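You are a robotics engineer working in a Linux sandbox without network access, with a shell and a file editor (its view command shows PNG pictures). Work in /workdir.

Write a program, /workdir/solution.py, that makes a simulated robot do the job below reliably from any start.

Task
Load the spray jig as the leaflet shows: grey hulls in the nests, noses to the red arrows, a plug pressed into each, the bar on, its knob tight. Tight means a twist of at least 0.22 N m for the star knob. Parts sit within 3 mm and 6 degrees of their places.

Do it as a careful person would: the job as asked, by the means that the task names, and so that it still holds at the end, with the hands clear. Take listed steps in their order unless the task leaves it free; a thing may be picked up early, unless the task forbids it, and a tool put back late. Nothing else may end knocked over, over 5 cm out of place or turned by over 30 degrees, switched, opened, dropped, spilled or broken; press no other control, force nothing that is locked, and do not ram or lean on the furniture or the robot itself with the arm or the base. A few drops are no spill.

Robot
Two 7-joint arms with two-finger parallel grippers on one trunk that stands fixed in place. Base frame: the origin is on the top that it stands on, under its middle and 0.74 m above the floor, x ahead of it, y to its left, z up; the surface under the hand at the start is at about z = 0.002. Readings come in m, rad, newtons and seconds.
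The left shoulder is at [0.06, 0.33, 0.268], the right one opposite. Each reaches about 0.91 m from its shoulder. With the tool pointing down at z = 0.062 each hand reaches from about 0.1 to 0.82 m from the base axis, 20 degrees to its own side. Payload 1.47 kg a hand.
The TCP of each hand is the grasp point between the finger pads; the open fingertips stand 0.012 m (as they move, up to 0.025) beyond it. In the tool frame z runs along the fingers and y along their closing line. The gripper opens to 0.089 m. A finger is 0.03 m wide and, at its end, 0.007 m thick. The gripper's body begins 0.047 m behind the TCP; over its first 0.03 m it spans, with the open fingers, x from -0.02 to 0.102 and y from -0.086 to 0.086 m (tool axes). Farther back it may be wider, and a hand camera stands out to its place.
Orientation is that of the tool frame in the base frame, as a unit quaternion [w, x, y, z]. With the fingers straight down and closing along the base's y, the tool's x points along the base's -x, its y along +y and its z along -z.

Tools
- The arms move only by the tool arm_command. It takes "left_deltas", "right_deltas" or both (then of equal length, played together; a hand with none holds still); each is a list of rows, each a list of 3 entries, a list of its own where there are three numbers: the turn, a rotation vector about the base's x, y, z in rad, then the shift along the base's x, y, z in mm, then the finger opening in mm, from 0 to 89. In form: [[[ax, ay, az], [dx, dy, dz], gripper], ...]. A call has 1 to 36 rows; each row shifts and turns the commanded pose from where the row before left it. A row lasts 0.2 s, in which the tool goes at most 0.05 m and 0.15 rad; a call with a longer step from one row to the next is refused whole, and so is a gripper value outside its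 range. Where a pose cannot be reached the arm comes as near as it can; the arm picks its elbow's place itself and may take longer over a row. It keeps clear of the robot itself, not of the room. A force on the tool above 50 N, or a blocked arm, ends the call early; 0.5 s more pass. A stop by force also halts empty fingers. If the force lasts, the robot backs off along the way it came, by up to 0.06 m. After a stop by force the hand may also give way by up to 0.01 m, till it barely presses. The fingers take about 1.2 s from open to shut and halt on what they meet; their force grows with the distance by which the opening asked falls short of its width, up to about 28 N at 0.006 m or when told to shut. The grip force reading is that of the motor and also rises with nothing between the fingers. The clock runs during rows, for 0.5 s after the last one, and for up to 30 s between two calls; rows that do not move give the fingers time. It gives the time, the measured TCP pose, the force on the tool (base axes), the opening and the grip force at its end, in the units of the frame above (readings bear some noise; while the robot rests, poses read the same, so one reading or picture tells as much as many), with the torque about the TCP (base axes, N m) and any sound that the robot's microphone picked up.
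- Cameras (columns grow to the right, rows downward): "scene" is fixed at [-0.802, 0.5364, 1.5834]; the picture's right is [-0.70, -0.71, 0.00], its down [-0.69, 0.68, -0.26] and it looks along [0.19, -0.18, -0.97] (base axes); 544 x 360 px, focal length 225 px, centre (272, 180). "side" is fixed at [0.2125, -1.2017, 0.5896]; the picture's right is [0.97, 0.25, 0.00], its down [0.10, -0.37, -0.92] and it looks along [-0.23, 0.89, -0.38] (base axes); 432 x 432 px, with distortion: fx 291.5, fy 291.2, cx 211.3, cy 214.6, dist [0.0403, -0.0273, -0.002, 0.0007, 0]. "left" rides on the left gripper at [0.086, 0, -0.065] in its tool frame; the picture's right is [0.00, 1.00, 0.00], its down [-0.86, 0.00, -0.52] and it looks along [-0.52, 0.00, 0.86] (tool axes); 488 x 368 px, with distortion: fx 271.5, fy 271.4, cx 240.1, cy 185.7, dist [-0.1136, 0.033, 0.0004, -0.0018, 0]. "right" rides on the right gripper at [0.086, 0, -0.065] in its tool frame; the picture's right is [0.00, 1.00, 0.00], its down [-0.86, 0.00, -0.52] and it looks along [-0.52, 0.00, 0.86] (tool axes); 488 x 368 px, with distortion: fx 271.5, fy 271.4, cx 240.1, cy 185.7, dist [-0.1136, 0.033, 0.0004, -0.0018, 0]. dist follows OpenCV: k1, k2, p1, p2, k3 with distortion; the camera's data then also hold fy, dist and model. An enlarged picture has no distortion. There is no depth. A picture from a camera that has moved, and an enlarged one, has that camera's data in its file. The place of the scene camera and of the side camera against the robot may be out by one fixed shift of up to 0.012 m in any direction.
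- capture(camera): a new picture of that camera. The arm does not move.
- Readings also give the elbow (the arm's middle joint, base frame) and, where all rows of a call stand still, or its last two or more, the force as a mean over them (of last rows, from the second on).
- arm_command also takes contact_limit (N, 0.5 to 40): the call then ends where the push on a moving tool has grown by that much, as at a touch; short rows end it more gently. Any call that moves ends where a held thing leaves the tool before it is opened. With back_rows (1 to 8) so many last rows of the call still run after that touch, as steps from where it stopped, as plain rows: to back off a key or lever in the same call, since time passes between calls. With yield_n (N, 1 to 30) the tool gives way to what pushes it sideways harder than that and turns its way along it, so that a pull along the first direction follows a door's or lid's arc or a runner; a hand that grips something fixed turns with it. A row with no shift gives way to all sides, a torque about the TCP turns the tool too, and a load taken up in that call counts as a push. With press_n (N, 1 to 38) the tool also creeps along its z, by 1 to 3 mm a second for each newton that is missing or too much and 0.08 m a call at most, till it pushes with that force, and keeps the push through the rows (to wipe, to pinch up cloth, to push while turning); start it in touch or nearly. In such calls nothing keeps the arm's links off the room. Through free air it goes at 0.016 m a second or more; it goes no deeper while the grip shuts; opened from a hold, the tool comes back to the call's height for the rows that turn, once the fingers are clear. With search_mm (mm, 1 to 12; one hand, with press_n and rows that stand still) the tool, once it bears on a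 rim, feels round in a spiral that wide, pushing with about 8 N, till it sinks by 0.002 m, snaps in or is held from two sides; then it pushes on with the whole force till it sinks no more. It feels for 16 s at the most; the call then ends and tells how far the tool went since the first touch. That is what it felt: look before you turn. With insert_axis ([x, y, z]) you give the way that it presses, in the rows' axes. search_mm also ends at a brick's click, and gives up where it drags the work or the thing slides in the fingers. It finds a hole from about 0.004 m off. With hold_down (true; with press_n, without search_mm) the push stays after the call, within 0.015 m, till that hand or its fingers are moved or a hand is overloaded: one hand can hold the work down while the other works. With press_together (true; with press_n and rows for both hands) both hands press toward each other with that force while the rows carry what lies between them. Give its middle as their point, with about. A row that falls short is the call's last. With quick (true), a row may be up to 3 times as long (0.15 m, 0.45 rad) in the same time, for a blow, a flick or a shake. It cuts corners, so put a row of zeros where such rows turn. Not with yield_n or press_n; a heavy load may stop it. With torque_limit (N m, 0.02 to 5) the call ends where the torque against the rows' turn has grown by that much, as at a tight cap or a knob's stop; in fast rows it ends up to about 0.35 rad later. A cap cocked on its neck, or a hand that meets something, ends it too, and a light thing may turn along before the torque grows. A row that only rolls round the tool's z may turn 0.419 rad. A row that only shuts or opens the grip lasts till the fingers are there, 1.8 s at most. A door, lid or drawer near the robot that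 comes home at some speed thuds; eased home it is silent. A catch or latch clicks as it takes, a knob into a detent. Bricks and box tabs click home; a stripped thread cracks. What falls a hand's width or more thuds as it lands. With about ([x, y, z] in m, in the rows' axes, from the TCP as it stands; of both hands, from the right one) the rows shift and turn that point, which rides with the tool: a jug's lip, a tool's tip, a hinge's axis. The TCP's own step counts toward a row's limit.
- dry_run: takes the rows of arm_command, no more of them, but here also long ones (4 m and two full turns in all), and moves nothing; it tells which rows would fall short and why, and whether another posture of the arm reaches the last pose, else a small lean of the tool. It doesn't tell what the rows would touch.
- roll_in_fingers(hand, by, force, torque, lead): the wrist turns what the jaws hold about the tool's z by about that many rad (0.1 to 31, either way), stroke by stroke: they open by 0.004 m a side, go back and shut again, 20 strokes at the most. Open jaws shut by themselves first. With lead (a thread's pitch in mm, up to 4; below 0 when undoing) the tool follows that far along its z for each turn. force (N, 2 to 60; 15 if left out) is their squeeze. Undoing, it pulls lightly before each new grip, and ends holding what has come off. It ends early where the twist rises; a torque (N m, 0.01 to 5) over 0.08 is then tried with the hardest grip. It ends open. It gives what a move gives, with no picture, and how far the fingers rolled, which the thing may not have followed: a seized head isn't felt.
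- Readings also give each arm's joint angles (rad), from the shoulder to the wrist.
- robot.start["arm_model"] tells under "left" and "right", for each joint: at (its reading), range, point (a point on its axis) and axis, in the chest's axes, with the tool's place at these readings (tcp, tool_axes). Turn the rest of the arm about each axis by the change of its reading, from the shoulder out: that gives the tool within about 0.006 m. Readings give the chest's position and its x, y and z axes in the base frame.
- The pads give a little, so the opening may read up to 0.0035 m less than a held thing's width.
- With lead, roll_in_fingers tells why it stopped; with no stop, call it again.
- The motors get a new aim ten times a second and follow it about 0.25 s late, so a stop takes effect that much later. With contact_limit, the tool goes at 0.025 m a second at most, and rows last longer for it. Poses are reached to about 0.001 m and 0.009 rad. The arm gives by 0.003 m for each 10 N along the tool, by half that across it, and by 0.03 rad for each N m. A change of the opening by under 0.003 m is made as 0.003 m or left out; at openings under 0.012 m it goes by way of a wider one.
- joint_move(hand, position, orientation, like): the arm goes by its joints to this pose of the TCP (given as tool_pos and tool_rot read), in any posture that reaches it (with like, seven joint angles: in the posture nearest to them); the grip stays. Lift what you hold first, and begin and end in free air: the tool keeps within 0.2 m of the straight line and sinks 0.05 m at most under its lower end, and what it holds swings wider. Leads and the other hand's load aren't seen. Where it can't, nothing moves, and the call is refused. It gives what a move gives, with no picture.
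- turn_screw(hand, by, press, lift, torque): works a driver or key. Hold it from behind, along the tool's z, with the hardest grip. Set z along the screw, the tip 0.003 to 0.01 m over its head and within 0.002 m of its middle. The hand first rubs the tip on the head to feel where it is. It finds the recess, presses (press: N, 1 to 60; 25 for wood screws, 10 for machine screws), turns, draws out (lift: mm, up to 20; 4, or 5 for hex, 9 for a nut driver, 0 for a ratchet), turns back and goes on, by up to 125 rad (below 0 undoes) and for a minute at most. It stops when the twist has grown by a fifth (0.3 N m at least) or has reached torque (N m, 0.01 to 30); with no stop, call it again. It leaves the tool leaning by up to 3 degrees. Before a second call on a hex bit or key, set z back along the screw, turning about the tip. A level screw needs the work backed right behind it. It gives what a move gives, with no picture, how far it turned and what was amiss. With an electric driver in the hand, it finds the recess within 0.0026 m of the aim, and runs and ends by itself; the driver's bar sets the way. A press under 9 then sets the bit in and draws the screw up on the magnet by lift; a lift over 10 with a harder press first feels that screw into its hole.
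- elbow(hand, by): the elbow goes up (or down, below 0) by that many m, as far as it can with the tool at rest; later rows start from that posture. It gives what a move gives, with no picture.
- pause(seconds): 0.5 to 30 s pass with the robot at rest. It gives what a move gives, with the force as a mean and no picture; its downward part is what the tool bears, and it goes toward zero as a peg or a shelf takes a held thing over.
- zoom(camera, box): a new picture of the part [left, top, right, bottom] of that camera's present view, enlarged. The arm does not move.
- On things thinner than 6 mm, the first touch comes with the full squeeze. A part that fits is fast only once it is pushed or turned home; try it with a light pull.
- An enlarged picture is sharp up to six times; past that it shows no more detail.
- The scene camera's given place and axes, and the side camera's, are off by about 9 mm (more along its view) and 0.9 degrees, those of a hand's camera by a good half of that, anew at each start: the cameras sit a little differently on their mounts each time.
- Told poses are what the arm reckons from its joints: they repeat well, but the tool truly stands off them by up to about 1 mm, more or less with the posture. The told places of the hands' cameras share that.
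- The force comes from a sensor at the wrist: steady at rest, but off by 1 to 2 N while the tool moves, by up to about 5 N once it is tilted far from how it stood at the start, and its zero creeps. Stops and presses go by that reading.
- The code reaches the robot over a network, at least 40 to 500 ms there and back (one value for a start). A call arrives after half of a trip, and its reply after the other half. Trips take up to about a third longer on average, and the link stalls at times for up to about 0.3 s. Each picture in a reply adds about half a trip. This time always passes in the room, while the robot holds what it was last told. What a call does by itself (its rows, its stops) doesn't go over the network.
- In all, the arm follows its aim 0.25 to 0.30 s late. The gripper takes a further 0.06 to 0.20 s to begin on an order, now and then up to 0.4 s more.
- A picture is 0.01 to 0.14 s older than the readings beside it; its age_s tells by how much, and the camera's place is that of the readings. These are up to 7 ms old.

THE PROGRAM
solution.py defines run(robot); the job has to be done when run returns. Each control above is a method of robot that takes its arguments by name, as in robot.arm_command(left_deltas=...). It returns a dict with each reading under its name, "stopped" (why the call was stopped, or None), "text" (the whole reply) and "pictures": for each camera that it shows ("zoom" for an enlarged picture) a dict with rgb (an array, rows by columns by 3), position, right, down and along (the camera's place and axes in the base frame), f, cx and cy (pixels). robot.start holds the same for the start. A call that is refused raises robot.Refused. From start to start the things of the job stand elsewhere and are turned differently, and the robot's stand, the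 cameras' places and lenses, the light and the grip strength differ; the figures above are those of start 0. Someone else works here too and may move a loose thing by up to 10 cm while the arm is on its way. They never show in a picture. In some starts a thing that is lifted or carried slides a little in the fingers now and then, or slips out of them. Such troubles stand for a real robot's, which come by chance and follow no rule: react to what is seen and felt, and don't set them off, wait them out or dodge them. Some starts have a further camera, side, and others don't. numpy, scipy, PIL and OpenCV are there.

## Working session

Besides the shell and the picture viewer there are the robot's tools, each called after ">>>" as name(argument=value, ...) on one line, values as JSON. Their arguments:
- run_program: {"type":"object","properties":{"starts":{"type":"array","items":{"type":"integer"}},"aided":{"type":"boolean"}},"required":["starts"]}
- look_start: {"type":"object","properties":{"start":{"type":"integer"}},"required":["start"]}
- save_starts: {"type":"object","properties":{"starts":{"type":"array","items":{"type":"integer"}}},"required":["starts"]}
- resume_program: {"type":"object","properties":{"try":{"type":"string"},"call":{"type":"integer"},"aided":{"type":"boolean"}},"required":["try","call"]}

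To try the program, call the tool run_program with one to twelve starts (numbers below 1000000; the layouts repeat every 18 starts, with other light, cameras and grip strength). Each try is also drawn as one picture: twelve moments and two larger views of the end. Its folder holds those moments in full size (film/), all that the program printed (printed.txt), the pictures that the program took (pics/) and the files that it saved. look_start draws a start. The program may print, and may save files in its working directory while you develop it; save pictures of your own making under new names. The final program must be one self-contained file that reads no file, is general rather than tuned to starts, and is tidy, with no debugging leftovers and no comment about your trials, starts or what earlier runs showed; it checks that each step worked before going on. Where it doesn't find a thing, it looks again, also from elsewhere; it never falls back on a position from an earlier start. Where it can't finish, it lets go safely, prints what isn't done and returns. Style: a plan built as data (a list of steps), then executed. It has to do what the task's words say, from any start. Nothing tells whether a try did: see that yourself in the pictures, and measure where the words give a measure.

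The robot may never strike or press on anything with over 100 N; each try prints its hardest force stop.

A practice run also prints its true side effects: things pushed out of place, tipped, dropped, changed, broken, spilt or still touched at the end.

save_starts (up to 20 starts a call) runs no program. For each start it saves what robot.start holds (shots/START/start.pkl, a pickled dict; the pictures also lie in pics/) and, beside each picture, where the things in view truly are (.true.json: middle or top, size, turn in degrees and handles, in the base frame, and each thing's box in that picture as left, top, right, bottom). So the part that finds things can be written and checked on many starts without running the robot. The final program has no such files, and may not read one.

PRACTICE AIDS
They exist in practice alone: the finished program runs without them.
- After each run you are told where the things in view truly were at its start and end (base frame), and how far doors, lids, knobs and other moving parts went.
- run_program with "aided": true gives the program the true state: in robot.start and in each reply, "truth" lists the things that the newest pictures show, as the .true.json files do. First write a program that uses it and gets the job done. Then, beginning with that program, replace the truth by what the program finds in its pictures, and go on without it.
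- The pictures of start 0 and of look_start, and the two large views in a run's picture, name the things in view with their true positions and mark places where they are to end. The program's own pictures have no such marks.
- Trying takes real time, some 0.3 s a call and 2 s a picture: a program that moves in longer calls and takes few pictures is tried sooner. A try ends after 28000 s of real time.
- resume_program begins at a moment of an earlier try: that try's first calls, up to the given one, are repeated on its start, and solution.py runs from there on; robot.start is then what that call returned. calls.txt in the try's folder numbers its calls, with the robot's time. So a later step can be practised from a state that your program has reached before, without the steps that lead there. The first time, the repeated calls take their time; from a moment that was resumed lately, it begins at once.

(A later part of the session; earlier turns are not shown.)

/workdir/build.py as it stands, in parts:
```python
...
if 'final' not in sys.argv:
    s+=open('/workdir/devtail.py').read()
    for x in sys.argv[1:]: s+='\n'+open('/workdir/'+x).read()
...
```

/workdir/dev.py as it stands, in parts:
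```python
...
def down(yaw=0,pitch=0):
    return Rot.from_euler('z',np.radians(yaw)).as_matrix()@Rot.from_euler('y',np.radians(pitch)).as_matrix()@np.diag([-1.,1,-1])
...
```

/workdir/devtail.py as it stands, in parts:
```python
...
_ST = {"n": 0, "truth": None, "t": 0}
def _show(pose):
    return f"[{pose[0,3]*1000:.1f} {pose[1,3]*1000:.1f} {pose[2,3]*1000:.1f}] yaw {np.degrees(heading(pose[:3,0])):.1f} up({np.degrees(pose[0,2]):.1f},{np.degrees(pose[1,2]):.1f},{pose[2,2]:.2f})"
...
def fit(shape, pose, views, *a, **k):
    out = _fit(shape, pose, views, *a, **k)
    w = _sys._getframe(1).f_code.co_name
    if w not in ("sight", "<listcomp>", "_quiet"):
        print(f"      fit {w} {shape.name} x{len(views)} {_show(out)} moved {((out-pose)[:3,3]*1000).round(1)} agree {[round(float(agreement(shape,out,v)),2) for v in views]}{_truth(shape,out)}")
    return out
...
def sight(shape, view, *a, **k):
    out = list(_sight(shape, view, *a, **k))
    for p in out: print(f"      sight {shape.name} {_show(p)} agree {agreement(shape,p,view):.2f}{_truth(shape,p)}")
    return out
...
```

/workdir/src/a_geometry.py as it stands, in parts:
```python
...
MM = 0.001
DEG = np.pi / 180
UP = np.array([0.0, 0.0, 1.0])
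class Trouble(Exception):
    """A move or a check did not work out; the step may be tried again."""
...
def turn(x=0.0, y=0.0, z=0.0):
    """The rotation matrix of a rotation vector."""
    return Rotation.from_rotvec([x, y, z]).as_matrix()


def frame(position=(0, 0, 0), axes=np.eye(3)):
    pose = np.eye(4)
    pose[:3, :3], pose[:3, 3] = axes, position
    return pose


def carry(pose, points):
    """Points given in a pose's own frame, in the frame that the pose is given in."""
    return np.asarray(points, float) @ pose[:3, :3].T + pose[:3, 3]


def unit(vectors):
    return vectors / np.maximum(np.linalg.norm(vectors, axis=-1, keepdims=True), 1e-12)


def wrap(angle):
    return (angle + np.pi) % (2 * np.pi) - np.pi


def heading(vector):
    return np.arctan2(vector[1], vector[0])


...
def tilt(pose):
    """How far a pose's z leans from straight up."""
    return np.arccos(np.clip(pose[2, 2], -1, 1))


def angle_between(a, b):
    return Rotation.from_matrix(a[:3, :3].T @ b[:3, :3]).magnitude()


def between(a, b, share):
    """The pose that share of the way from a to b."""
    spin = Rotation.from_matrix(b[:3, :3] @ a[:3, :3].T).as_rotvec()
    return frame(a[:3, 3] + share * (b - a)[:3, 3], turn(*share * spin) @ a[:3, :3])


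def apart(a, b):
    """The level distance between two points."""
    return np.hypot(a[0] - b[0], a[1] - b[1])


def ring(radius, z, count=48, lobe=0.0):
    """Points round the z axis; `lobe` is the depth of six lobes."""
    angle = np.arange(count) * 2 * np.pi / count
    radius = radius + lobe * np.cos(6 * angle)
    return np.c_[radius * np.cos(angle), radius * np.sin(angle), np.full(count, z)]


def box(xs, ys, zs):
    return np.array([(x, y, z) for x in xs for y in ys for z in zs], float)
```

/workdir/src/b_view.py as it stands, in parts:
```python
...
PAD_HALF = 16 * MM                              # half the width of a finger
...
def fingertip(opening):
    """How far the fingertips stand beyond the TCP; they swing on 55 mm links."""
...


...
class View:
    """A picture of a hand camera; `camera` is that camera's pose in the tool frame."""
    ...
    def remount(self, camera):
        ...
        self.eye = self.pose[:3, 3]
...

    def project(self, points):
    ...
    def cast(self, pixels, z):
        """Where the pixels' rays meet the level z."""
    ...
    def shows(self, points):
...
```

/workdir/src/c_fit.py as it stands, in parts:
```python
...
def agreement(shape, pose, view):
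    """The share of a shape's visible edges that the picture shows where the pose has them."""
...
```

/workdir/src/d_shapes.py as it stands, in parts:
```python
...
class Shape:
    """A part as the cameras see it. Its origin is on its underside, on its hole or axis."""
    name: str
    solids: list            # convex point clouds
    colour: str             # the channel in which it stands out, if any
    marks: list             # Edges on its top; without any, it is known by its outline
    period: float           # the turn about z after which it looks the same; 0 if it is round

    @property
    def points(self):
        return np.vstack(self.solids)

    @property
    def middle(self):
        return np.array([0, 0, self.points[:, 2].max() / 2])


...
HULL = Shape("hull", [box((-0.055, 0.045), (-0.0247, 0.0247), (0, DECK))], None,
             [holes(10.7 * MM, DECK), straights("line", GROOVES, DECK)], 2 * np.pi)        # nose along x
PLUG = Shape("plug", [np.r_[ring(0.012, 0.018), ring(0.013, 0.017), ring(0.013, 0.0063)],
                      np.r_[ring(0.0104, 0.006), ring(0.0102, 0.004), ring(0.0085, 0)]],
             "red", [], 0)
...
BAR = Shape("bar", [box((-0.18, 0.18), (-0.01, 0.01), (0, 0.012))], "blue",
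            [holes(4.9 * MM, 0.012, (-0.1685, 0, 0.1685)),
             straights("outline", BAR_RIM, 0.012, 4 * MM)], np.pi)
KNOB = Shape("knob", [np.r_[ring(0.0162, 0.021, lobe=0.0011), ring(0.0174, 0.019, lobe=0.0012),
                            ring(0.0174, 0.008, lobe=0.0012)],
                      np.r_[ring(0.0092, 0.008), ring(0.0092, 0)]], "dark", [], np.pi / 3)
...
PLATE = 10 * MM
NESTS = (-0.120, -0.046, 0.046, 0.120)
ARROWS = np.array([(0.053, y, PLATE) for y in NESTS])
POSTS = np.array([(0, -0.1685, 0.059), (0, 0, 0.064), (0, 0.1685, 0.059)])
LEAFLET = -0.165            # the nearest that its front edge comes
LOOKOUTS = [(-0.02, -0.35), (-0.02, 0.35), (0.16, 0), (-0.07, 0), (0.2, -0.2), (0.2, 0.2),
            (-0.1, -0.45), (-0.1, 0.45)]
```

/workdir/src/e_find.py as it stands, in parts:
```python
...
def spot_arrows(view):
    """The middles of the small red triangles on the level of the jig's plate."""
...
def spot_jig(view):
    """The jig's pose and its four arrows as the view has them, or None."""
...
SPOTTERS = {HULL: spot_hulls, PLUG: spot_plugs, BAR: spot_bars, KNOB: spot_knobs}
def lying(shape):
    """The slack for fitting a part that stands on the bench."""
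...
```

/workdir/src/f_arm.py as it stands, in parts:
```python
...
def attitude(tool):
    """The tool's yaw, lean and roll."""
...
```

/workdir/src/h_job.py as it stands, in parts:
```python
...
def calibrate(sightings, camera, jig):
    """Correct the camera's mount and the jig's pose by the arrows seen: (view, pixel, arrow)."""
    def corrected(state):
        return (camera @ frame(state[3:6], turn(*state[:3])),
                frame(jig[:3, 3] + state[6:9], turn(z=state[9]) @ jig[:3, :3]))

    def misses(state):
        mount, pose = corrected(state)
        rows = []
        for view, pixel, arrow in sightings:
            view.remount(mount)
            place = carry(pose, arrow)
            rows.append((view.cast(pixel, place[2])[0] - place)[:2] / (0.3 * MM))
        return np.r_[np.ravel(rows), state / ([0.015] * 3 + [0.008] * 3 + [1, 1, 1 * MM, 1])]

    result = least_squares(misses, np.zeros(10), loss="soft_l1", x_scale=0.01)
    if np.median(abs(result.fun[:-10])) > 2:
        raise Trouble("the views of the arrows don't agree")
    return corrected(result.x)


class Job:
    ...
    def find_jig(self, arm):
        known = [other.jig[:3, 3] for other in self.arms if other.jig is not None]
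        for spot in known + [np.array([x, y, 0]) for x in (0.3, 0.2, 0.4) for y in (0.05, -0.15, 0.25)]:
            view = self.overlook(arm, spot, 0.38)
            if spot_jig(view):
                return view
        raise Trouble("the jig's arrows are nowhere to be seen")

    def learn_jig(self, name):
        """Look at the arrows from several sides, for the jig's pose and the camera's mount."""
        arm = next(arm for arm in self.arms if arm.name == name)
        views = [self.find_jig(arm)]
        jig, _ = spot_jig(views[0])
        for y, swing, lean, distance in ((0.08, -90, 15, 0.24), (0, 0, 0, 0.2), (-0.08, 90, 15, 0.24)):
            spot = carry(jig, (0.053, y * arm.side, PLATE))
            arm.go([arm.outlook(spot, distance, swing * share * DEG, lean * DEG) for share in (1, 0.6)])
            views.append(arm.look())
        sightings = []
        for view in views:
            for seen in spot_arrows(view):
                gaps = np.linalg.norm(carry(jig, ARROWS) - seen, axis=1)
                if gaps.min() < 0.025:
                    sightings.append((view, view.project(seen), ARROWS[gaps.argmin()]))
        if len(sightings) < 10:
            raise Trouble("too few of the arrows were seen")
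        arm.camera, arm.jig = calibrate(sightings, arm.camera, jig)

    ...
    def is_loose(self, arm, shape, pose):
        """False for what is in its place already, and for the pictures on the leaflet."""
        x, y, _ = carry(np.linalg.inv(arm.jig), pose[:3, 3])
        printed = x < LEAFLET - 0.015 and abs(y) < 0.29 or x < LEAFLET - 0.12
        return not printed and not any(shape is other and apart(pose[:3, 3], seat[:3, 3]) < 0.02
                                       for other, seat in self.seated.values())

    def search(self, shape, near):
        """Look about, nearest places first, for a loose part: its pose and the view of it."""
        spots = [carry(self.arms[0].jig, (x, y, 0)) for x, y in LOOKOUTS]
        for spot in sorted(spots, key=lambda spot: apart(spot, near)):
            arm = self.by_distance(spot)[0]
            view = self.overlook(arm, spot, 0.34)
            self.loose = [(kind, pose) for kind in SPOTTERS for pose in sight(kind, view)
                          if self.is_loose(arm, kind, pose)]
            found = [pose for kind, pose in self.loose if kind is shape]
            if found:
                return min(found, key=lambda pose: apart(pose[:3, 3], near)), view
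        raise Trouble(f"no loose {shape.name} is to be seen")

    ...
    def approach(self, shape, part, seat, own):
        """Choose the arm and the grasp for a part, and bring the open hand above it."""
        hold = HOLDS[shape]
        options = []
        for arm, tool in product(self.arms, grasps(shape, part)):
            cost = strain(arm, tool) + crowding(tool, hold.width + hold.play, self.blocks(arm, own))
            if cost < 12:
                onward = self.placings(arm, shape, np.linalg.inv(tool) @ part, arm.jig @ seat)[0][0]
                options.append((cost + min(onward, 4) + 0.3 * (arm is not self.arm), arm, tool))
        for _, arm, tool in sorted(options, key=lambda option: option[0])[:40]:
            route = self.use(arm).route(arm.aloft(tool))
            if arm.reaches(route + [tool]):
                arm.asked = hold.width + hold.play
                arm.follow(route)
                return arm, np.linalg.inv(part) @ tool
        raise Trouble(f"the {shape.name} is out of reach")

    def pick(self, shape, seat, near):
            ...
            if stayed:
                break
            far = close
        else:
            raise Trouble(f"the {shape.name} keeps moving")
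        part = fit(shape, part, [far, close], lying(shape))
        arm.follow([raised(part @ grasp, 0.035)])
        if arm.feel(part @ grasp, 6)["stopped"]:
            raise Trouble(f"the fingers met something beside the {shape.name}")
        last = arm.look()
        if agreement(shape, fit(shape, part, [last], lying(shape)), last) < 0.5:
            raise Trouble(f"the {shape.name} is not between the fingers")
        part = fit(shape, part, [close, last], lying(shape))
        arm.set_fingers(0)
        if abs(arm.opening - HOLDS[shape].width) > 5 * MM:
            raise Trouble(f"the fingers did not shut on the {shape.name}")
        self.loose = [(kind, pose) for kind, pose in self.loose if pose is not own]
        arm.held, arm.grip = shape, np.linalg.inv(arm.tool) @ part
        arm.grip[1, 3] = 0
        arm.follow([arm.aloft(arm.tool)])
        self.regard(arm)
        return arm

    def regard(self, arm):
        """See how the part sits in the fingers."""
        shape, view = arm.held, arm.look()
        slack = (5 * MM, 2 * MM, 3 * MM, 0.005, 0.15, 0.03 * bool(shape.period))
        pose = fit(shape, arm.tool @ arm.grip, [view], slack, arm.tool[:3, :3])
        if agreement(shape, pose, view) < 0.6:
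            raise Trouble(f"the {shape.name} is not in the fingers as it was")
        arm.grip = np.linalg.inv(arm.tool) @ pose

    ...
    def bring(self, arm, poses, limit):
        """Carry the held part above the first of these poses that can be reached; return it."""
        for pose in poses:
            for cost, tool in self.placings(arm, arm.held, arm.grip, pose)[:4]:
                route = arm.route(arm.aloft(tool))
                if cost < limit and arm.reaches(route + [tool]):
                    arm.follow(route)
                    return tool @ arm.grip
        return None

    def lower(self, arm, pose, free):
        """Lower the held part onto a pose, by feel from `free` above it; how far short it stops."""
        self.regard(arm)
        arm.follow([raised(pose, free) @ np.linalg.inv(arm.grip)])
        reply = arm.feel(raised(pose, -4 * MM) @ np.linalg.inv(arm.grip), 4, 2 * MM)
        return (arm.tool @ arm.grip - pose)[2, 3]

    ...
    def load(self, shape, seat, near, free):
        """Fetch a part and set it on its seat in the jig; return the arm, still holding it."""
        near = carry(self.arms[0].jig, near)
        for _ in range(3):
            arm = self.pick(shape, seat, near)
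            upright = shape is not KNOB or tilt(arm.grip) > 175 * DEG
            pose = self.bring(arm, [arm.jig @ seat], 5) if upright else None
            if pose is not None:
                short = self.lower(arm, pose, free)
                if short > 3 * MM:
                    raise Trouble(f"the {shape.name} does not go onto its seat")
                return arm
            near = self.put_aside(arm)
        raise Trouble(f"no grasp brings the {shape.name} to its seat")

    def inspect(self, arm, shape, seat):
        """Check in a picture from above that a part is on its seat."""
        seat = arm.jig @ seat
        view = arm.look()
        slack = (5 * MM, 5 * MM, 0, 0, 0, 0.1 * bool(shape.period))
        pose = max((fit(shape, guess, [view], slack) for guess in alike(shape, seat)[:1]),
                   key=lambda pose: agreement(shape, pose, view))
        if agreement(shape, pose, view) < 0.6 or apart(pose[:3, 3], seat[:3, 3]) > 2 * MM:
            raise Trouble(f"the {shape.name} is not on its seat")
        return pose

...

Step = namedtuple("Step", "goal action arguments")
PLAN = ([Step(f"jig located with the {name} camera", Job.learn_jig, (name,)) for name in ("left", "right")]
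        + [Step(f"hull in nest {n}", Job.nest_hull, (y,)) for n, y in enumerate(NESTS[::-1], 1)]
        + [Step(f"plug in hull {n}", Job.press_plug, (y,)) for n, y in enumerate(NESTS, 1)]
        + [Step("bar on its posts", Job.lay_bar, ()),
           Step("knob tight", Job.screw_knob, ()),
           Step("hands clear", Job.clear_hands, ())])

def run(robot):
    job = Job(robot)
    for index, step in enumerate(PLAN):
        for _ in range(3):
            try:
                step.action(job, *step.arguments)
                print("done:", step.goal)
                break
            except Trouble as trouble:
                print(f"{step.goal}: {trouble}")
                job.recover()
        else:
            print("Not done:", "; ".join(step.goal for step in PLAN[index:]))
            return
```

```bash
cd /workdir && mkdir -p old && cp -r src old/src_v1 && rm src/f_arm.py src/g_bench.py src/h_job.py && cat > src/f_room.py <<'E'
# ---------------------------------------------------------------- room to move

# A box in its own frame, grown by a radius all round.
Block = namedtuple("Block", "pose low high radius", defaults=(0,))


def block_of(shape, pose):
    return Block(pose, shape.points.min(axis=0), shape.points.max(axis=0))


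def column(pose, height, radius):
    return Block(pose, (0, 0, -radius), (0, 0, height - radius), radius)


MAST = [Block(frame(), (-0.02, -0.02, 0), (0.02, 0.02, 0.05), 0.03),
        Block(frame(), (-0.1, -0.04, 0.075), (0.082, 0.04, 0.112)),
        column(frame((0, 0, 0.11), turn(y=-14 * DEG)), 0.8, 0.022)]


def fixtures(jig):
    """The robot's mast, the jig, the slope of the leaflet behind it and the wall beside it."""
    posts = [column(jig @ frame((0, y, 0)), z + 2 * MM, 7 * MM) for _, y, z in POSTS]
    slope = jig @ frame((LEAFLET, 0, 0), turn(y=-30 * DEG))
    return MAST + posts + [Block(jig, (-0.07, -0.185, 0), (0.065, 0.185, PLATE)),
                           Block(slope, (-0.3, -0.29, 0), (0, 0.29, 0.31)),
                           Block(jig, (-1, -2, -1), (1, WALL, 2))]


def clearances(points, blocks):
    """Each point's distance to the nearest block; it is below zero inside one."""
    least = np.full(len(points), np.inf)
    for pose, low, high, radius in blocks:
        local = (points - pose[:3, 3]) @ pose[:3, :3]
        out = np.maximum(low - local, local - high)
        distance = np.linalg.norm(np.maximum(out, 0), axis=1) + np.minimum(out.max(axis=1), 0)
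        least = np.minimum(least, distance - radius)
    return least


def finger_points(opening):
    """Points all over the fingers, in the tool frame."""
    tip, half, span = fingertip(opening), opening / 2, np.linspace
    finger = np.r_[box(span(-PAD_HALF, PAD_HALF, 5), (half, half + 0.007), span(tip - 0.04, tip, 6)),
                   box((-0.009, 0, 0.009), [half + 0.013], span(tip - 0.05, tip - 0.008, 6))]
    return np.r_[finger, finger * (1, -1, 1)]


def body_points(opening):
    """Points all over the gripper's links and body, its camera and the wrist."""
    span, knuckle = np.linspace, opening / 2 + 0.042
    return np.r_[box((-0.012, 0.012), span(-knuckle, knuckle, 11), [-0.048]),
                 box(span(-0.02, 0.102, 9), span(-0.04, 0.04, 6), (-0.047, -0.08)),
                 *(ring(0.045, z, 12) for z in (-0.09, -0.13, -0.17, -0.22))]


def elbow_room(tool, opening, blocks):
    """The free distance round a hand at that pose. Its body also has to clear the trays' rims."""
    fingers, body = carry(tool, finger_points(opening)), carry(tool, body_points(opening))
    return min(clearances(np.r_[fingers, body], blocks).min(), body[:, 2].min() - 0.016)
E
cat > src/g_arm.py <<'E'
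# ---------------------------------------------------------------- the arms

DOWN = np.diag([-1.0, 1.0, -1.0])
WIDE = 0.089                # the widest opening
TRAVEL = 0.078              # nothing on the bench but the leaflet stands this high


class Dropped(Trouble):
    """The held part has left the fingers."""


def stance(position, yaw, lean=0.0):
    """A pose of the tool. Its camera faces along `yaw`; `lean` tips it toward straight down."""
    return frame(position, turn(z=yaw) @ turn(y=lean) @ DOWN)


def raised(pose, by):
    return frame(UP * by) @ pose


class Linkage:
    """An arm's kinematics, from the model that the robot gives."""

    def __init__(self, start, name):
        model = start["arm_model"][name]
        chest = frame(start["chest position"], np.transpose(start["chest axes"]))
        self.zero, self.limits = np.array(model["at"]), np.array(model["range"])
        self.points = carry(chest, model["point"])
        self.axes = unit(np.array(model["axis"]) @ chest[:3, :3].T)
        self.tool = chest @ frame(model["tcp"], np.transpose(model["tool_axes"]))
        self.shoulder = self.points[0]
        self.side = np.sign(self.shoulder[1])

    def place(self, angles):
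        """The tool's pose, and a point and the axis of each joint."""
        pose, points, axes = np.eye(4), [], []
        for point, axis, change in zip(self.points, self.axes, angles - self.zero):
            points.append(carry(pose, point))
            axes.append(pose[:3, :3] @ axis)
            spin = cv2.Rodrigues(axis * change)[0]
            pose = pose @ frame(point - spin @ point, spin)
        return pose @ self.tool, np.array(points), np.array(axes)

    def twist(self, tool):
        """About how far the last joint is from its middle, where the camera is on the outside."""
        return wrap(heading(tool[:3, 1]) + np.pi / 2 - heading(tool[:3, 3] - self.shoulder))

    def solve(self, tool):
        """The angles for a pose with the elbow straight up, or None if they are out of range."""
        bearing = heading(carry(tool, (0, 0, -0.2)) - self.shoulder)
        angles = np.array([-self.side * bearing, -0.2, 0, 2.3, 0, 1, self.side * self.twist(tool)])
        for _ in range(25):
            pose, points, axes = self.place(angles)
            spin = cv2.Rodrigues(tool[:3, :3] @ pose[:3, :3].T)[0][:, 0]
            miss = np.r_[(tool - pose)[:3, 3], 0.2 * spin]
            if np.linalg.norm(miss) < 0.3 * MM:
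                angles[6] = wrap(angles[6])
                spare = np.minimum(angles - self.limits[:, 0], self.limits[:, 1] - angles)
                return angles if spare.min() > 0.06 else None
            slope = np.c_[np.cross(axes, pose[:3, 3] - points), 0.2 * axes]
            slope[2] = 0
            step = slope @ np.linalg.solve(slope.T @ slope + 1e-4 * np.eye(6), miss)
            angles += step / max(1, 2 * abs(step).max())
        return None


class Arm:
    def __init__(self, robot, name):
        self.robot, self.name = robot, name
        self.linkage = Linkage(robot.start, name)
        self.shoulder, self.side = self.linkage.shoulder, self.linkage.side
        self.jig = None             # the jig's pose as this arm reckons it
        self.held = None            # the shape in the fingers
        self.grip = None            # its pose in the tool frame
        self.read(robot.start)
        self.asked = self.opening
        self.aim = self.tool        # the commanded pose, from which the next rows start
        told = robot.start["pictures"][name]
        axes = Rotation.from_matrix(np.column_stack([told["right"], told["down"], told["along"]]))
        self.camera = np.linalg.inv(self.tool) @ frame(told["position"], axes.as_matrix())

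    def read(self, reply):
        w, x, y, z = reply[f"{self.name}_tool_rot"]
        self.tool = frame(reply[f"{self.name}_tool_pos"], Rotation.from_quat([x, y, z, w]).as_matrix())
        self.opening = reply[f"{self.name}_gripper_width"]
        self.angles = np.array(reply[f"{self.name}_joint angles"])
        if reply["stopped"]:
            self.aim = self.tool
        if self.held and (self.opening < 6 * MM or "left the tool" in (reply["stopped"] or "")):
            shape, self.held = self.held, None
            raise Dropped(f"the {shape.name} slipped out of the fingers")
        return reply

    def look(self):
        picture = self.robot.capture(camera=self.name)["pictures"][self.name]
        return View(picture, self.tool, self.opening, self.camera)

    # ------------------------------------------------------------ short, straight moves

    def rows(self, goal, step, spin):
        here, rows = self.aim, []
        way = np.linalg.norm((goal - here)[:3, 3])
        count = int(max(way / step, angle_between(here, goal) / spin)) + 1
        for pose in [between(here, goal, (index + 1) / count) for index in range(count)]:
            rotation = Rotation.from_matrix(pose[:3, :3] @ here[:3, :3].T).as_rotvec().round(3)
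            shift = ((pose - here)[:3, 3] / MM).round(1)
            here = frame(here[:3, 3] + shift * MM, turn(*rotation) @ here[:3, :3])
            rows.append([rotation.tolist(), shift.tolist(), self.asked / MM])
        return rows

    def rest(self, count):
        return [[[0, 0, 0], [0, 0, 0], self.asked / MM]] * count

    def command(self, rows, **options):
        for first in range(0, len(rows), 36):
            deltas = {f"{self.name}_deltas": rows[first:first + 36]}
            reply = self.read(self.robot.arm_command(**deltas, **options))
            if reply["stopped"]:
                break
        return reply

    def arrive(self, goal, reply):
        if reply["stopped"] or np.linalg.norm((self.tool - goal)[:3, 3]) > 8 * MM:
            self.aim = self.tool
            raise Trouble(f"the {self.name} arm did not get there ({reply['stopped']})")
        self.aim = between(goal, self.tool, 0.4)            # each reading scatters a little

    def follow(self, goal):
        """Move straight through free air."""
        self.arrive(goal, self.command(self.rows(goal, 0.02, 0.1) + self.rest(2)))

    def feel(self, goal, force, step=4 * MM):
        """Move slowly till the goal is reached or the push has grown by that force."""
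        reply = self.command(self.rows(goal, step, 0.05) + self.rest(1), contact_limit=force)
        self.aim = self.tool
        return reply

    def set_fingers(self, opening):
        opening = min(opening, WIDE)
        if opening != self.asked:
            self.asked = opening
            self.command(self.rest(1))

    # ------------------------------------------------------------ long moves, by the joints

    def bulk(self):
        """Points all over the hand and its load, in the tool frame."""
        load = [carry(self.grip, self.held.cloud)] if self.held else []
        return np.vstack([finger_points(self.opening), body_points(self.opening), *load])

    def aloft(self, tool, height=TRAVEL):
        """That pose, raised if need be so that the hand and its load are above that height."""
        return raised(tool, max(0, height - carry(tool, self.bulk())[:, 2].min()))

    def link_room(self, angles, blocks):
        """The free distance round the elbow, the forearm and the wrist."""
        joints = self.linkage.place(angles)[1]
        forearm = np.linspace(joints[3], joints[4], 6)
        return (clearances(forearm, blocks) - np.linspace(0.11, 0.07, 6)).min()

    def posture(self, tool, blocks):
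        """The joint angles for a pose, or None if the arm can't safely take it."""
        angles = self.linkage.solve(tool)
        return angles if angles is not None and self.link_room(angles, blocks) > 0 else None

    def passes(self, first, last, blocks):
        """Whether the arm stays in free air, or at least gets no nearer to things, on the way."""
        bulk, room = self.bulk(), []
        for angles in np.linspace(first, last, 4 + int(8 * abs(last - first).max())):
            points = carry(self.linkage.place(angles)[0], bulk)
            room.append(min(self.link_room(angles, blocks), points[:, 2].min() - 0.06,
                            clearances(points, blocks).min() - 8 * MM))
        return min(room) >= min(0, room[0] - 1 * MM)

    def route(self, goal, blocks):
        """The poses, each with its joint angles, by which the arm can swing over to a goal."""
        spot = self.shoulder * (1, 1, 0) + (0.27, -0.15 * self.side, 0)
        hub = stance(spot, self.easy_yaw(spot))
        for lift, detour in product((0, 0.02, 0.06), ([], [hub])):
            poses = [self.aloft(pose, TRAVEL + lift) for pose in (self.aim, *detour, goal)]
            first = self.angles if poses[0][2, 3] < self.aim[2, 3] + 0.01 else self.linkage.solve(poses[0])
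            postures = [first] + [self.posture(pose, blocks) for pose in poses[1:]]
            if all(angles is not None for angles in postures) and all(
                    self.passes(*leg, blocks) for leg in zip(postures, postures[1:])):
                return list(zip(poses, postures))
        return None

    def travel(self, goals, blocks):
        """Go up and across to the first of these poses that can be reached; return it."""
        for goal in goals:
            route = self.posture(self.aloft(goal), blocks) is not None and self.route(goal, blocks)
            if route:
                break
        else:
            raise Trouble(f"the {self.name} arm can't get there")
        if route[0][0][2, 3] > self.aim[2, 3] + 3 * MM:
            self.follow(route[0][0])
        for pose, angles in route[1:]:
            x, y, z, w = Rotation.from_matrix(pose[:3, :3]).as_quat().tolist()
            self.arrive(pose, self.read(self.robot.joint_move(
                hand=self.name, position=pose[:3, 3].tolist(), orientation=[w, x, y, z],
                like=angles.tolist())))
        if pose[2, 3] > self.aloft(goal)[2, 3] + 3 * MM:
            self.follow(self.aloft(goal))
        return goal

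    def easy_yaw(self, position):
        """The yaw that has the wrist in the middle of its range."""
        return heading(position - self.shoulder) + np.pi

    def outlook(self, spot, distance, swing, lean):
        """A pose from which the camera sees a spot at that distance, clear of the fingers."""
        tool = stance(spot, self.easy_yaw(spot) + swing, lean)
        return tool @ frame(-self.camera[:3, 3] - distance * turn(y=-23 * DEG) @ UP)
E
cat > src/h_grasp.py <<'E'
# ---------------------------------------------------------------- how the parts are held and seated

# places: where along its x the part may be taken, best first; height: the middle of its gripped
# sides; width: its size between the fingers; gap: the fingertips' least height over its
# underside when it is seated; lean: the most that the tool may lean then.
Hold = namedtuple("Hold", "places height width gap lean")
HOLDS = {HULL: Hold((-0.025, 0.025, -0.042), 0.015, 0.0495, 0.007, 35 * DEG),
         PLUG: Hold((0,), 0.012, 0.026, 0.007, 35 * DEG),
         BAR: Hold((0,), 0.008, 0.020, 0.003, 25 * DEG),
         KNOB: Hold((0,), 0.014, 0.034, 0.008, 2 * DEG)}
PLAYS = (16 * MM, 6 * MM)           # how much wider than a part the fingers open
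Grasp = namedtuple("Grasp", "cost tool opening")


def alike(shape, pose):
    """The poses in which a part looks and works as it does in that one."""
    period = shape.period or 30 * DEG
    return [pose @ frame(axes=turn(z=k * period)) for k in range(round(2 * np.pi / period))]


def pad_spot(width, limits):
    """The point between the pads that is best covered by them, if for each (up, depth) of the
    limits they may reach only that deep below it. All is in the tool frame."""
    tip = fingertip(width)
    spots = box(np.arange(-14, 15) * MM, [0], tip - np.arange(1.5, 14, 0.5) * MM)
    cover = (tip - spots[:, 2]) * (PAD_HALF - abs(spots[:, 0]))
    for up, depth in limits:
        cover *= spots @ up - (tip * up[2] - PAD_HALF * abs(up[0])) <= depth + 1e-6
    return spots[cover.argmax()] if cover.any() else None


def grasps(shape, part):
    """The ways to shut the fingers on a part."""
    hold = HOLDS[shape]
    for lean in np.array((0, -12, 12, -22, 22, -32, 32, 45)) * DEG:
        axes = turn(y=lean) @ DOWN
        spot = pad_spot(hold.width, [(axes[2], hold.height - hold.gap)])
        for pose, (rank, x), (narrow, play) in product(alike(shape, part), enumerate(hold.places),
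                                                       enumerate(PLAYS)):
            for yaw in (0, np.pi) if shape is HULL else (0,):
                tool = pose @ stance((x, 0, hold.height), yaw, lean) @ frame(-spot)
                yield Grasp(2 * abs(lean) + 0.7 * rank + narrow, tool, hold.width + play)


def nudges(*moves):
    """Small changes of a pose, given as (x in mm, y in mm, turn in degrees)."""
    return [frame((x * MM, y * MM, 0), turn(z=yaw * DEG)) for x, y, yaw in moves]


def rosette(*radii):
    return nudges(*((*point[:2], 0) for index, radius in enumerate(radii)
                    for point in ring(radius, 0, 6 + 4 * index)))


# free: the height over its seat at which a part still touches nothing; stages: for each ledge on
# which it may catch, the height under which it is past it, and the nudges to try.
Seating = namedtuple("Seating", "free stages")
SEATINGS = {
    HULL: Seating(8 * MM, [(2.4 * MM, nudges((0, 1, 0), (0, -1, 0), (0, 0, 1), (0, 0, -1),
                                              (0, 2, 0), (0, -2, 0), (0, 3, 0), (0, -3, 0)))]),
    PLUG: Seating(10 * MM, [(3 * MM, rosette(2))]),
    BAR: Seating(26 * MM, [(18.5 * MM, rosette(1.2, 2.4)),
                           (4 * MM, nudges((0, 0, 0.35), (0, 0, -0.35), (0, 0, 0.7), (0, 0, -0.7),
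                                           (0.6, 0, 0), (-0.6, 0, 0), (0, 0, 1.1), (0, 0, -1.1)))]),
    KNOB: Seating(7 * MM, [(3 * MM, rosette(1.5))])}
E
cat > src/i_job.py <<'E'
# ---------------------------------------------------------------- the job

def calibrate(sightings, camera, jig):
    """Correct the camera's mount and the jig's pose by the arrows seen: (view, pixel, arrow)."""
    def corrected(state):
        return (camera @ frame(state[3:6], turn(*state[:3])),
                frame(jig[:3, 3] + state[6:9], turn(z=state[9]) @ jig[:3, :3]))

    def misses(state):
        mount, pose = corrected(state)
        rows = []
        for view, pixel, arrow in sightings:
            view.remount(mount)
            place = carry(pose, arrow)
            rows.append((view.cast(pixel, place[2])[0] - place)[:2] / (0.3 * MM))
        return np.r_[np.ravel(rows), state / ([0.015] * 3 + [0.008] * 3 + [1, 1, 1 * MM, 1])]

    result = least_squares(misses, np.zeros(10), loss="soft_l1", x_scale=0.01)
    if np.median(abs(result.fun[:-10])) > 2:
        raise Trouble("the views of the arrows don't agree")
    return corrected(result.x)


class Job:
    def __init__(self, robot):
        self.robot = robot
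        self.arms = [Arm(robot, "left"), Arm(robot, "right")]
        self.arm = None         # the one at work; the other is parked
        self.jig = CRAMPED
        self.loose = []         # (shape, pose) of the parts that lie about
        self.seated = {}        # (shape, y) -> the part's pose in the jig's frame
        self.vacant = []        # level spots from which parts were taken
        self.lost = None        # where a part was last let go, if not on its seat

    # ------------------------------------------------------------ arms and views

    def blocks(self, but=None):
        parts = self.loose + [(shape, self.jig @ pose) for (shape, _), pose in self.seated.items()]
        bases = [column(frame(arm.shoulder * (1, 1, 0)), 0.34, 0.06) for arm in self.arms]
        return fixtures(self.jig) + bases + [block_of(*part) for part in parts if part[1] is not but]

    def park(self, arm):
        spot = np.array([0.35, self.jig[1, 3] + 0.43 * arm.side, 0.25])
        if apart(arm.tool[:3, 3], spot) > 0.02:
            arm.travel([stance(spot, arm.easy_yaw(spot))], self.blocks())

    def use(self, arm):
        if arm is not self.arm:
            self.park(self.arms[arm is self.arms[0]])
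        self.arm = arm
        return arm

    def look_at(self, arm, spot, distance, angles):
        """Take a picture of a spot from the first (swing, lean) that the arm can reach."""
        poses = [arm.outlook(spot, distance, swing * DEG, lean * DEG) for swing, lean in angles]
        self.use(arm).travel(poses, self.blocks())
        return arm.look()

    def overlook(self, arm, spot, distance):
        angles = [(swing, lean) for lean in (23, 5, -15) for swing in (0, 60, -60)]
        return self.look_at(arm, spot, distance, angles)

    # ------------------------------------------------------------ the jig

    def find_jig(self, arm):
        known = [other.jig[:3, 3] for other in self.arms if other.jig is not None]
        for spot in known + [np.array([x, y, 0]) for x in (0.3, 0.2, 0.4) for y in (0.05, -0.15, 0.25)]:
            view = self.overlook(arm, spot, 0.38)
            if spot_jig(view):
                return view
        raise Trouble("the jig's arrows are nowhere to be seen")

    def learn_jig(self, name):
        """Look at the arrows from several sides, for the jig's pose and the camera's mount."""
        arm = next(arm for arm in self.arms if arm.name == name)
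        views = [self.find_jig(arm)]
        self.jig = jig = spot_jig(views[0])[0]
        for y, swing, lean, distance in ((0.08, -90, 15, 0.24), (0, 0, 0, 0.2), (-0.08, 90, 15, 0.24)):
            angles = [(swing, lean), (0.6 * swing, lean), (0.6 * swing, -10)]
            views.append(self.look_at(arm, carry(jig, (0.053, y * arm.side, PLATE)), distance, angles))
        sightings = []
        for view in views:
            for seen in spot_arrows(view):
                gaps = np.linalg.norm(carry(jig, ARROWS) - seen, axis=1)
                if gaps.min() < 0.025:
                    sightings.append((view, view.project(seen), ARROWS[gaps.argmin()]))
        if len(sightings) < 10:
            raise Trouble("too few of the arrows were seen")
        arm.camera, arm.jig = calibrate(sightings, arm.camera, jig)
        self.jig = arm.jig

    # ------------------------------------------------------------ finding and picking up

    def is_loose(self, shape, pose, view):
        """False for what is in its place already, and for the pictures on the leaflet."""
        middle = carry(pose, shape.middle)
        x, y, _ = carry(np.linalg.inv(self.jig), middle)
        if x < LEAFLET - 0.015 and abs(y) < 0.29 or x < LEAFLET - 0.12:
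            return False
        seats = [carry(self.jig @ seat, shape.middle)
                 for (other, _), seat in self.seated.items() if other is shape]
        return all(apart(view.cast(view.project(middle), seat[2])[0], seat) > 0.015 for seat in seats)

    def survey(self, view):
        """Bring the list of loose parts up to date with a view."""
        self.loose = [part for part in self.loose if not view.shows(part[1][:3, 3])[0]]
        for shape in SPOTTERS:
            found = [pose for pose in sight(shape, view) if self.is_loose(shape, pose, view)]
            self.loose += [(shape, pose) for pose in found]

    def search(self, shape, near):
        """Look about, nearest places first, for loose parts of a shape."""
        spots = sorted(carry(self.jig, LOOKOUTS), key=lambda spot: apart(spot, near))
        for spot in ([] if self.lost is None else [self.lost]) + spots:
            arm = min(self.arms, key=lambda arm: apart(arm.shoulder, spot) - 0.1 * (arm is self.arm))
            view = self.overlook(arm, spot, 0.34)
            self.survey(view)
            found = [pose for kind, pose in self.loose if kind is shape and view.shows(pose[:3, 3])[0]]
            if found:
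                return found
        raise Trouble(f"no loose {shape.name} is to be seen")

    def placings(self, arm, shape, grip, pose):
        """The poses of the tool that bring a part so gripped to a pose, handiest first."""
        blocks, opening = self.blocks(), HOLDS[shape].width + 0.011
        tools = [pose @ np.linalg.inv(grip) for pose in alike(shape, pose)]
        for tool in sorted(tools, key=lambda tool: abs(arm.linkage.twist(tool))):
            if elbow_room(tool, opening, blocks) > 1 * MM and arm.posture(tool, blocks) is not None:
                yield tool

    def can_seat(self, arm, shape, grip, seat):
        return (tilt(grip) > np.pi - HOLDS[shape].lean
                and any(True for _ in self.placings(arm, shape, grip, self.jig @ seat)))

    def choose(self, shape, parts, seat):
        """The handiest (arm, part, grasp), counting what it takes to seat the part after it."""
        options = [(grasp.cost + (arm.linkage.twist(grasp.tool) / 2.2) ** 4 + 0.3 * (arm is not self.arm)
                    + apart(arm.shoulder, part[:3, 3]), arm, part, grasp)
                   for part in parts for grasp in grasps(shape, part) for arm in self.arms]
        least, best = np.inf, None
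        for cost, arm, part, grasp in sorted(options, key=lambda option: option[0]):
            if cost >= least:
                break
            blocks = self.blocks(but=part)
            room = min(elbow_room(raised(grasp.tool, z), grasp.opening, blocks) for z in (0, 0.03, 0.06))
            cost += max(0, 4 * MM - room) / MM
            if cost < least and room > -2 * MM and all(
                    arm.posture(raised(grasp.tool, z), blocks) is not None for z in (0, 0.075)):
                cost += 4 * (not self.can_seat(arm, shape, np.linalg.inv(grasp.tool) @ part, seat))
                if cost < least:
                    least, best = cost, (arm, part, grasp)
        if best is None:
            raise Trouble(f"the {shape.name} is out of reach")
        return best

    def track(self, shape, part, views):
        """Refine a part's pose with a further view, which has to show it where it was."""
        moved = fit(shape, part, views[-1:], lying(shape))
        if agreement(shape, moved, views[-1]) < 0.6 or apart(moved[:3, 3], part[:3, 3]) > 5 * MM:
            raise Trouble(f"the {shape.name} has been moved")
        return fit(shape, part, views, lying(shape))

    def pick(self, shape, seat, near):
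        """Find a part and take it. It is looked at anew each time the hand has come nearer."""
        arm, own, grasp = self.choose(shape, self.search(shape, near), seat)
        grip = np.linalg.inv(grasp.tool) @ own
        self.lost = own[:3, 3]
        self.use(arm).set_fingers(grasp.opening)
        arm.travel([grasp.tool], self.blocks())
        views = [arm.look()]
        found = [pose for pose in sight(shape, views[0]) if apart(pose[:3, 3], own[:3, 3]) < 0.012]
        if not found:
            raise Trouble(f"the {shape.name} has been moved")
        part = min(alike(shape, found[0]), key=lambda pose: angle_between(pose, own))
        top = carry(part, shape.points)[:, 2].max()
        arm.follow(arm.aloft(part @ np.linalg.inv(grip), max(top + 0.01, 0.035)))
        views.append(arm.look())
        part = self.track(shape, part, views)
        if arm.feel(part @ np.linalg.inv(grip), 5)["stopped"]:
            raise Trouble(f"the fingers met something beside the {shape.name}")
        views.append(arm.look())
        part = self.track(shape, part, views)
        arm.set_fingers(0)
        if abs(arm.opening - HOLDS[shape].width) > 5 * MM:
            raise Trouble(f"the fingers did not shut on the {shape.name}")
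        self.loose = [other for other in self.loose if other[1] is not own]
        self.vacant.append(part)
        arm.held, arm.grip = shape, centred(shape, np.linalg.inv(arm.tool) @ part)
        self.skew = np.linalg.inv(self.see_grip(arm)) @ arm.grip
        arm.follow(arm.aloft(arm.tool))
        self.regard(arm)
        return arm

    def see_grip(self, arm):
        """How the part sits in the fingers, as one picture has it."""
        shape, view = arm.held, arm.look()
        slack = (5 * MM, 2 * MM, 5 * MM, 0.005, 0.15, 0.02 * bool(shape.period))
        pose = fit(shape, arm.tool @ arm.grip, [view], slack, arm.tool[:3, :3])
        if agreement(shape, pose, view) < 0.55:
            raise Trouble(f"the {shape.name} is not in the fingers as it was")
        return np.linalg.inv(arm.tool) @ pose

    def regard(self, arm):
        """Take note if the part has slid in the fingers."""
        grip = self.see_grip(arm) @ self.skew
        if np.linalg.norm(carry(grip, arm.held.points) - carry(arm.grip, arm.held.points), axis=1).max() > 2 * MM:
            arm.grip = grip

    # ------------------------------------------------------------ putting down

    def release(self, arm):
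        arm.held = None
        arm.set_fingers(arm.opening + 0.011)
        arm.follow(arm.aloft(arm.tool))

    def bring(self, arm, poses):
        """Carry the held part above the first of these poses that can be reached; return it."""
        tools = (tool for pose in poses for tool in self.placings(arm, arm.held, arm.grip, pose))
        pose = arm.travel(tools, self.blocks()) @ arm.grip
        self.regard(arm)
        return pose

    def touch_down(self, arm, pose, free):
        """Lower the held part onto a pose, by feel from `free` above it; how far short it stops."""
        arm.follow(raised(pose, free) @ np.linalg.inv(arm.grip))
        arm.feel(raised(pose, -4 * MM) @ np.linalg.inv(arm.grip), 4, 2 * MM)
        return (arm.tool @ arm.grip - pose)[2, 3]

    def insert(self, arm, seat):
        """Set the held part on its seat, feeling for the way in wherever it catches."""
        seating = SEATINGS[arm.held]
        pose = self.bring(arm, [arm.jig @ seat])
        short = self.touch_down(arm, pose, seating.free)
        for depth, moves in seating.stages:
            tries = (pose @ move for pose, move in product([pose], moves))
            while short > depth:
                pose = next(tries, None)
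                if pose is None:
                    raise Trouble(f"the {arm.held.name} does not go onto its seat")
                arm.follow(raised(arm.aim, 2 * MM))
                short = self.touch_down(arm, pose, short + 2 * MM)

    def put_aside(self, arm):
        """Set the held part down where it is easy to take it anew."""
        shape, blocks = arm.held, self.blocks()
        spots = [spot for spot in self.vacant if clearances(carry(spot, shape.cloud), blocks).min() > 0.015]
        spots.sort(key=lambda spot: abs(apart(spot[:3, 3], arm.shoulder) - 0.32))
        pose = self.bring(arm, spots)
        arm.follow(raised(pose, 0.035) @ np.linalg.inv(arm.grip))
        arm.feel(raised(pose, -6 * MM) @ np.linalg.inv(arm.grip), 4, 3 * MM)
        self.lost = pose[:3, 3]
        self.release(arm)

    def load(self, shape, seat, near):
        """Fetch a part and set it on its seat in the jig; return the arm, still holding it."""
        for _ in range(3):
            arm = self.pick(shape, seat, carry(self.jig, near))
            if self.can_seat(arm, shape, arm.grip, seat):
                self.insert(arm, seat)
                self.lost = arm.tool[:3, 3] * (1, 1, 0)
                return arm
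            self.put_aside(arm)
        raise Trouble(f"no grasp brings the {shape.name} to its seat")

    def inspect(self, arm, shape, seat):
        """Check in a picture from above that a part is on its seat, and note it as seated."""
        view = arm.look()
        pose = fit(shape, arm.jig @ seat, [view], (5 * MM, 5 * MM, 0, 0, 0, 0.1 * bool(shape.period)))
        pose = np.linalg.inv(arm.jig) @ pose
        if agreement(shape, arm.jig @ pose, view) < 0.6 or apart(pose[:3, 3], seat[:3, 3]) > 2 * MM:
            raise Trouble(f"the {shape.name} is not on its seat")
        self.seated[shape, round(seat[1, 3], 2)], self.lost = pose, None

    # ------------------------------------------------------------ the steps

    def nest_hull(self, y):
        seat = frame((0, y, PLATE))
        arm = self.load(HULL, seat, (-0.05, np.sign(y) * 0.35, 0))
        self.release(arm)
        self.inspect(arm, HULL, seat)

    def press_plug(self, y):
        seat = frame((self.seated[HULL, round(y, 2)][0, 3], y, 0.0242))
        arm = self.load(PLUG, raised(seat, 1.4 * MM), (0.05, np.sign(y) * 0.35, 0))
        self.release(arm)
        arm.set_fingers(0)
        top = carry(arm.jig @ seat, (0, 0, 0.018 + fingertip(0)))
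        tool = arm.travel([stance(top, arm.easy_yaw(top) + swing) for swing in (0, 1, -1)], self.blocks())
        arm.follow(raised(tool, 6 * MM))
        arm.feel(raised(tool, -10 * MM), 22, 1 * MM)
        arm.follow(arm.aloft(tool))
        arm.set_fingers(0.06)
        self.inspect(arm, PLUG, seat)

    def lay_bar(self):
        seat = frame((0, 0, 0.043), turn(z=np.pi / 2))
        arm = self.load(BAR, seat, (-0.13, 0, 0))
        self.release(arm)
        self.inspect(arm, BAR, seat)

    def screw_knob(self):
        arm = self.load(KNOB, frame((0, 0, 0.062)), (0.15, 0, 0))
        arm.held = None
        for _ in range(3):
            reply = arm.read(self.robot.roll_in_fingers(hand=arm.name, by=25, force=15, torque=0.32, lead=1.25))
            if reply["stopped"]:
                break
        arm.asked, arm.aim = arm.opening, arm.tool
        arm.follow(arm.aloft(arm.tool))

    def clear_hands(self):
        for arm in self.arms:
            self.park(arm)

    def recover(self, trouble):
        arm = self.arm
        if isinstance(trouble, Dropped):
            self.lost = arm.tool[:3, 3] * (1, 1, 0)
        if arm.held:
            arm.follow(arm.aloft(arm.tool))
            self.put_aside(arm)
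        elif arm.asked == 0 and arm.opening > 5 * MM:
            self.release(arm)
        arm.follow(arm.aloft(arm.tool))


def centred(shape, grip):
    """A grip after the fingers have shut, which centre the part and square it to the pads."""
    side = np.array([0, np.sign(grip[1, 1]), 0])
    grip = frame(grip[:3, 3], turn(*np.cross(grip[:3, 1], side)) @ grip[:3, :3])
    grip[1, 3] = 0
    return grip


Step = namedtuple("Step", "goal action arguments")
PLAN = ([Step(f"jig located with the {name} camera", Job.learn_jig, (name,)) for name in ("right", "left")]
        + [Step(f"hull in nest {n + 1}", Job.nest_hull, (NESTS[n],)) for n in (1, 0, 2, 3)]
        + [Step(f"plug in hull {n + 1}", Job.press_plug, (NESTS[n],)) for n in (2, 3, 1, 0)]
        + [Step("bar on its posts", Job.lay_bar, ()),
           Step("knob tight", Job.screw_knob, ()),
           Step("hands clear", Job.clear_hands, ())])


def run(robot):
    job = Job(robot)
    for index, step in enumerate(PLAN):
        for _ in range(4):
            try:
                step.action(job, *step.arguments)
                print("done:", step.goal)
                break
            except Trouble as trouble:
                print(f"{step.goal}: {trouble}")
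                job.recover(trouble)
        else:
            print("Not done:", "; ".join(step.goal for step in PLAN[index:]))
            return
E
python3 - <<'E'
s=open('/workdir/src/d_shapes.py').read()
s=s.replace('''    @property
    def middle(self):''','''    @property
    def cloud(self):
        """Points all through the box that holds it."""
        spans = zip(self.points.min(axis=0), self.points.max(axis=0))
        return box(*(np.linspace(low, high, 2 + int((high - low) / 0.012)) for low, high in spans))

    @property
    def middle(self):''')
s=s[:s.index('LOOKOUTS =')]+'''WALL = -0.595               # the wall beside the bench
LOOKOUTS = [(-0.02, -0.35, 0), (-0.02, 0.35, 0), (0.16, 0, 0), (-0.07, 0, 0), (0.2, -0.17, 0),
            (0.2, 0.17, 0), (-0.1, -0.42, 0), (-0.1, 0.45, 0)]
# Until the jig has been seen, the arms move as if the wall and the leaflet were this near.
CRAMPED = frame((0.31, -0.05, 0), turn(z=np.pi))
'''
s=s.replace("ring(0.0162, 0.021, lobe=0.0011)","ring(0.0162, 0.021, lobe=0.0011)")
open('/workdir/src/d_shapes.py','w').write(s)
s=open('/workdir/src/a_geometry.py').read()
s=s.replace("radius = radius + lobe * np.cos(6 * angle)","radius = radius - lobe * np.cos(6 * angle)").replace("`lobe` is the depth of six lobes.","`lobe` is the height of six lobes, two of them along y.")
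open('/workdir/src/a_geometry.py','w').write(s)
s=open('/workdir/devtail.py').read()
s=s.replace("def _show(pose):","def attitude(tool): return Rotation.from_matrix(tool[:3, :3] @ DOWN).as_euler('ZYX')\ndef _show(pose):")
open('/workdir/devtail.py','w').write(s)
s=open('/workdir/vt.py').read().replace('[a-h]_','[a-z]_'); open('/workdir/vt.py','w').write(s)
E
python3 build.py
```

```text
1270 lines
```

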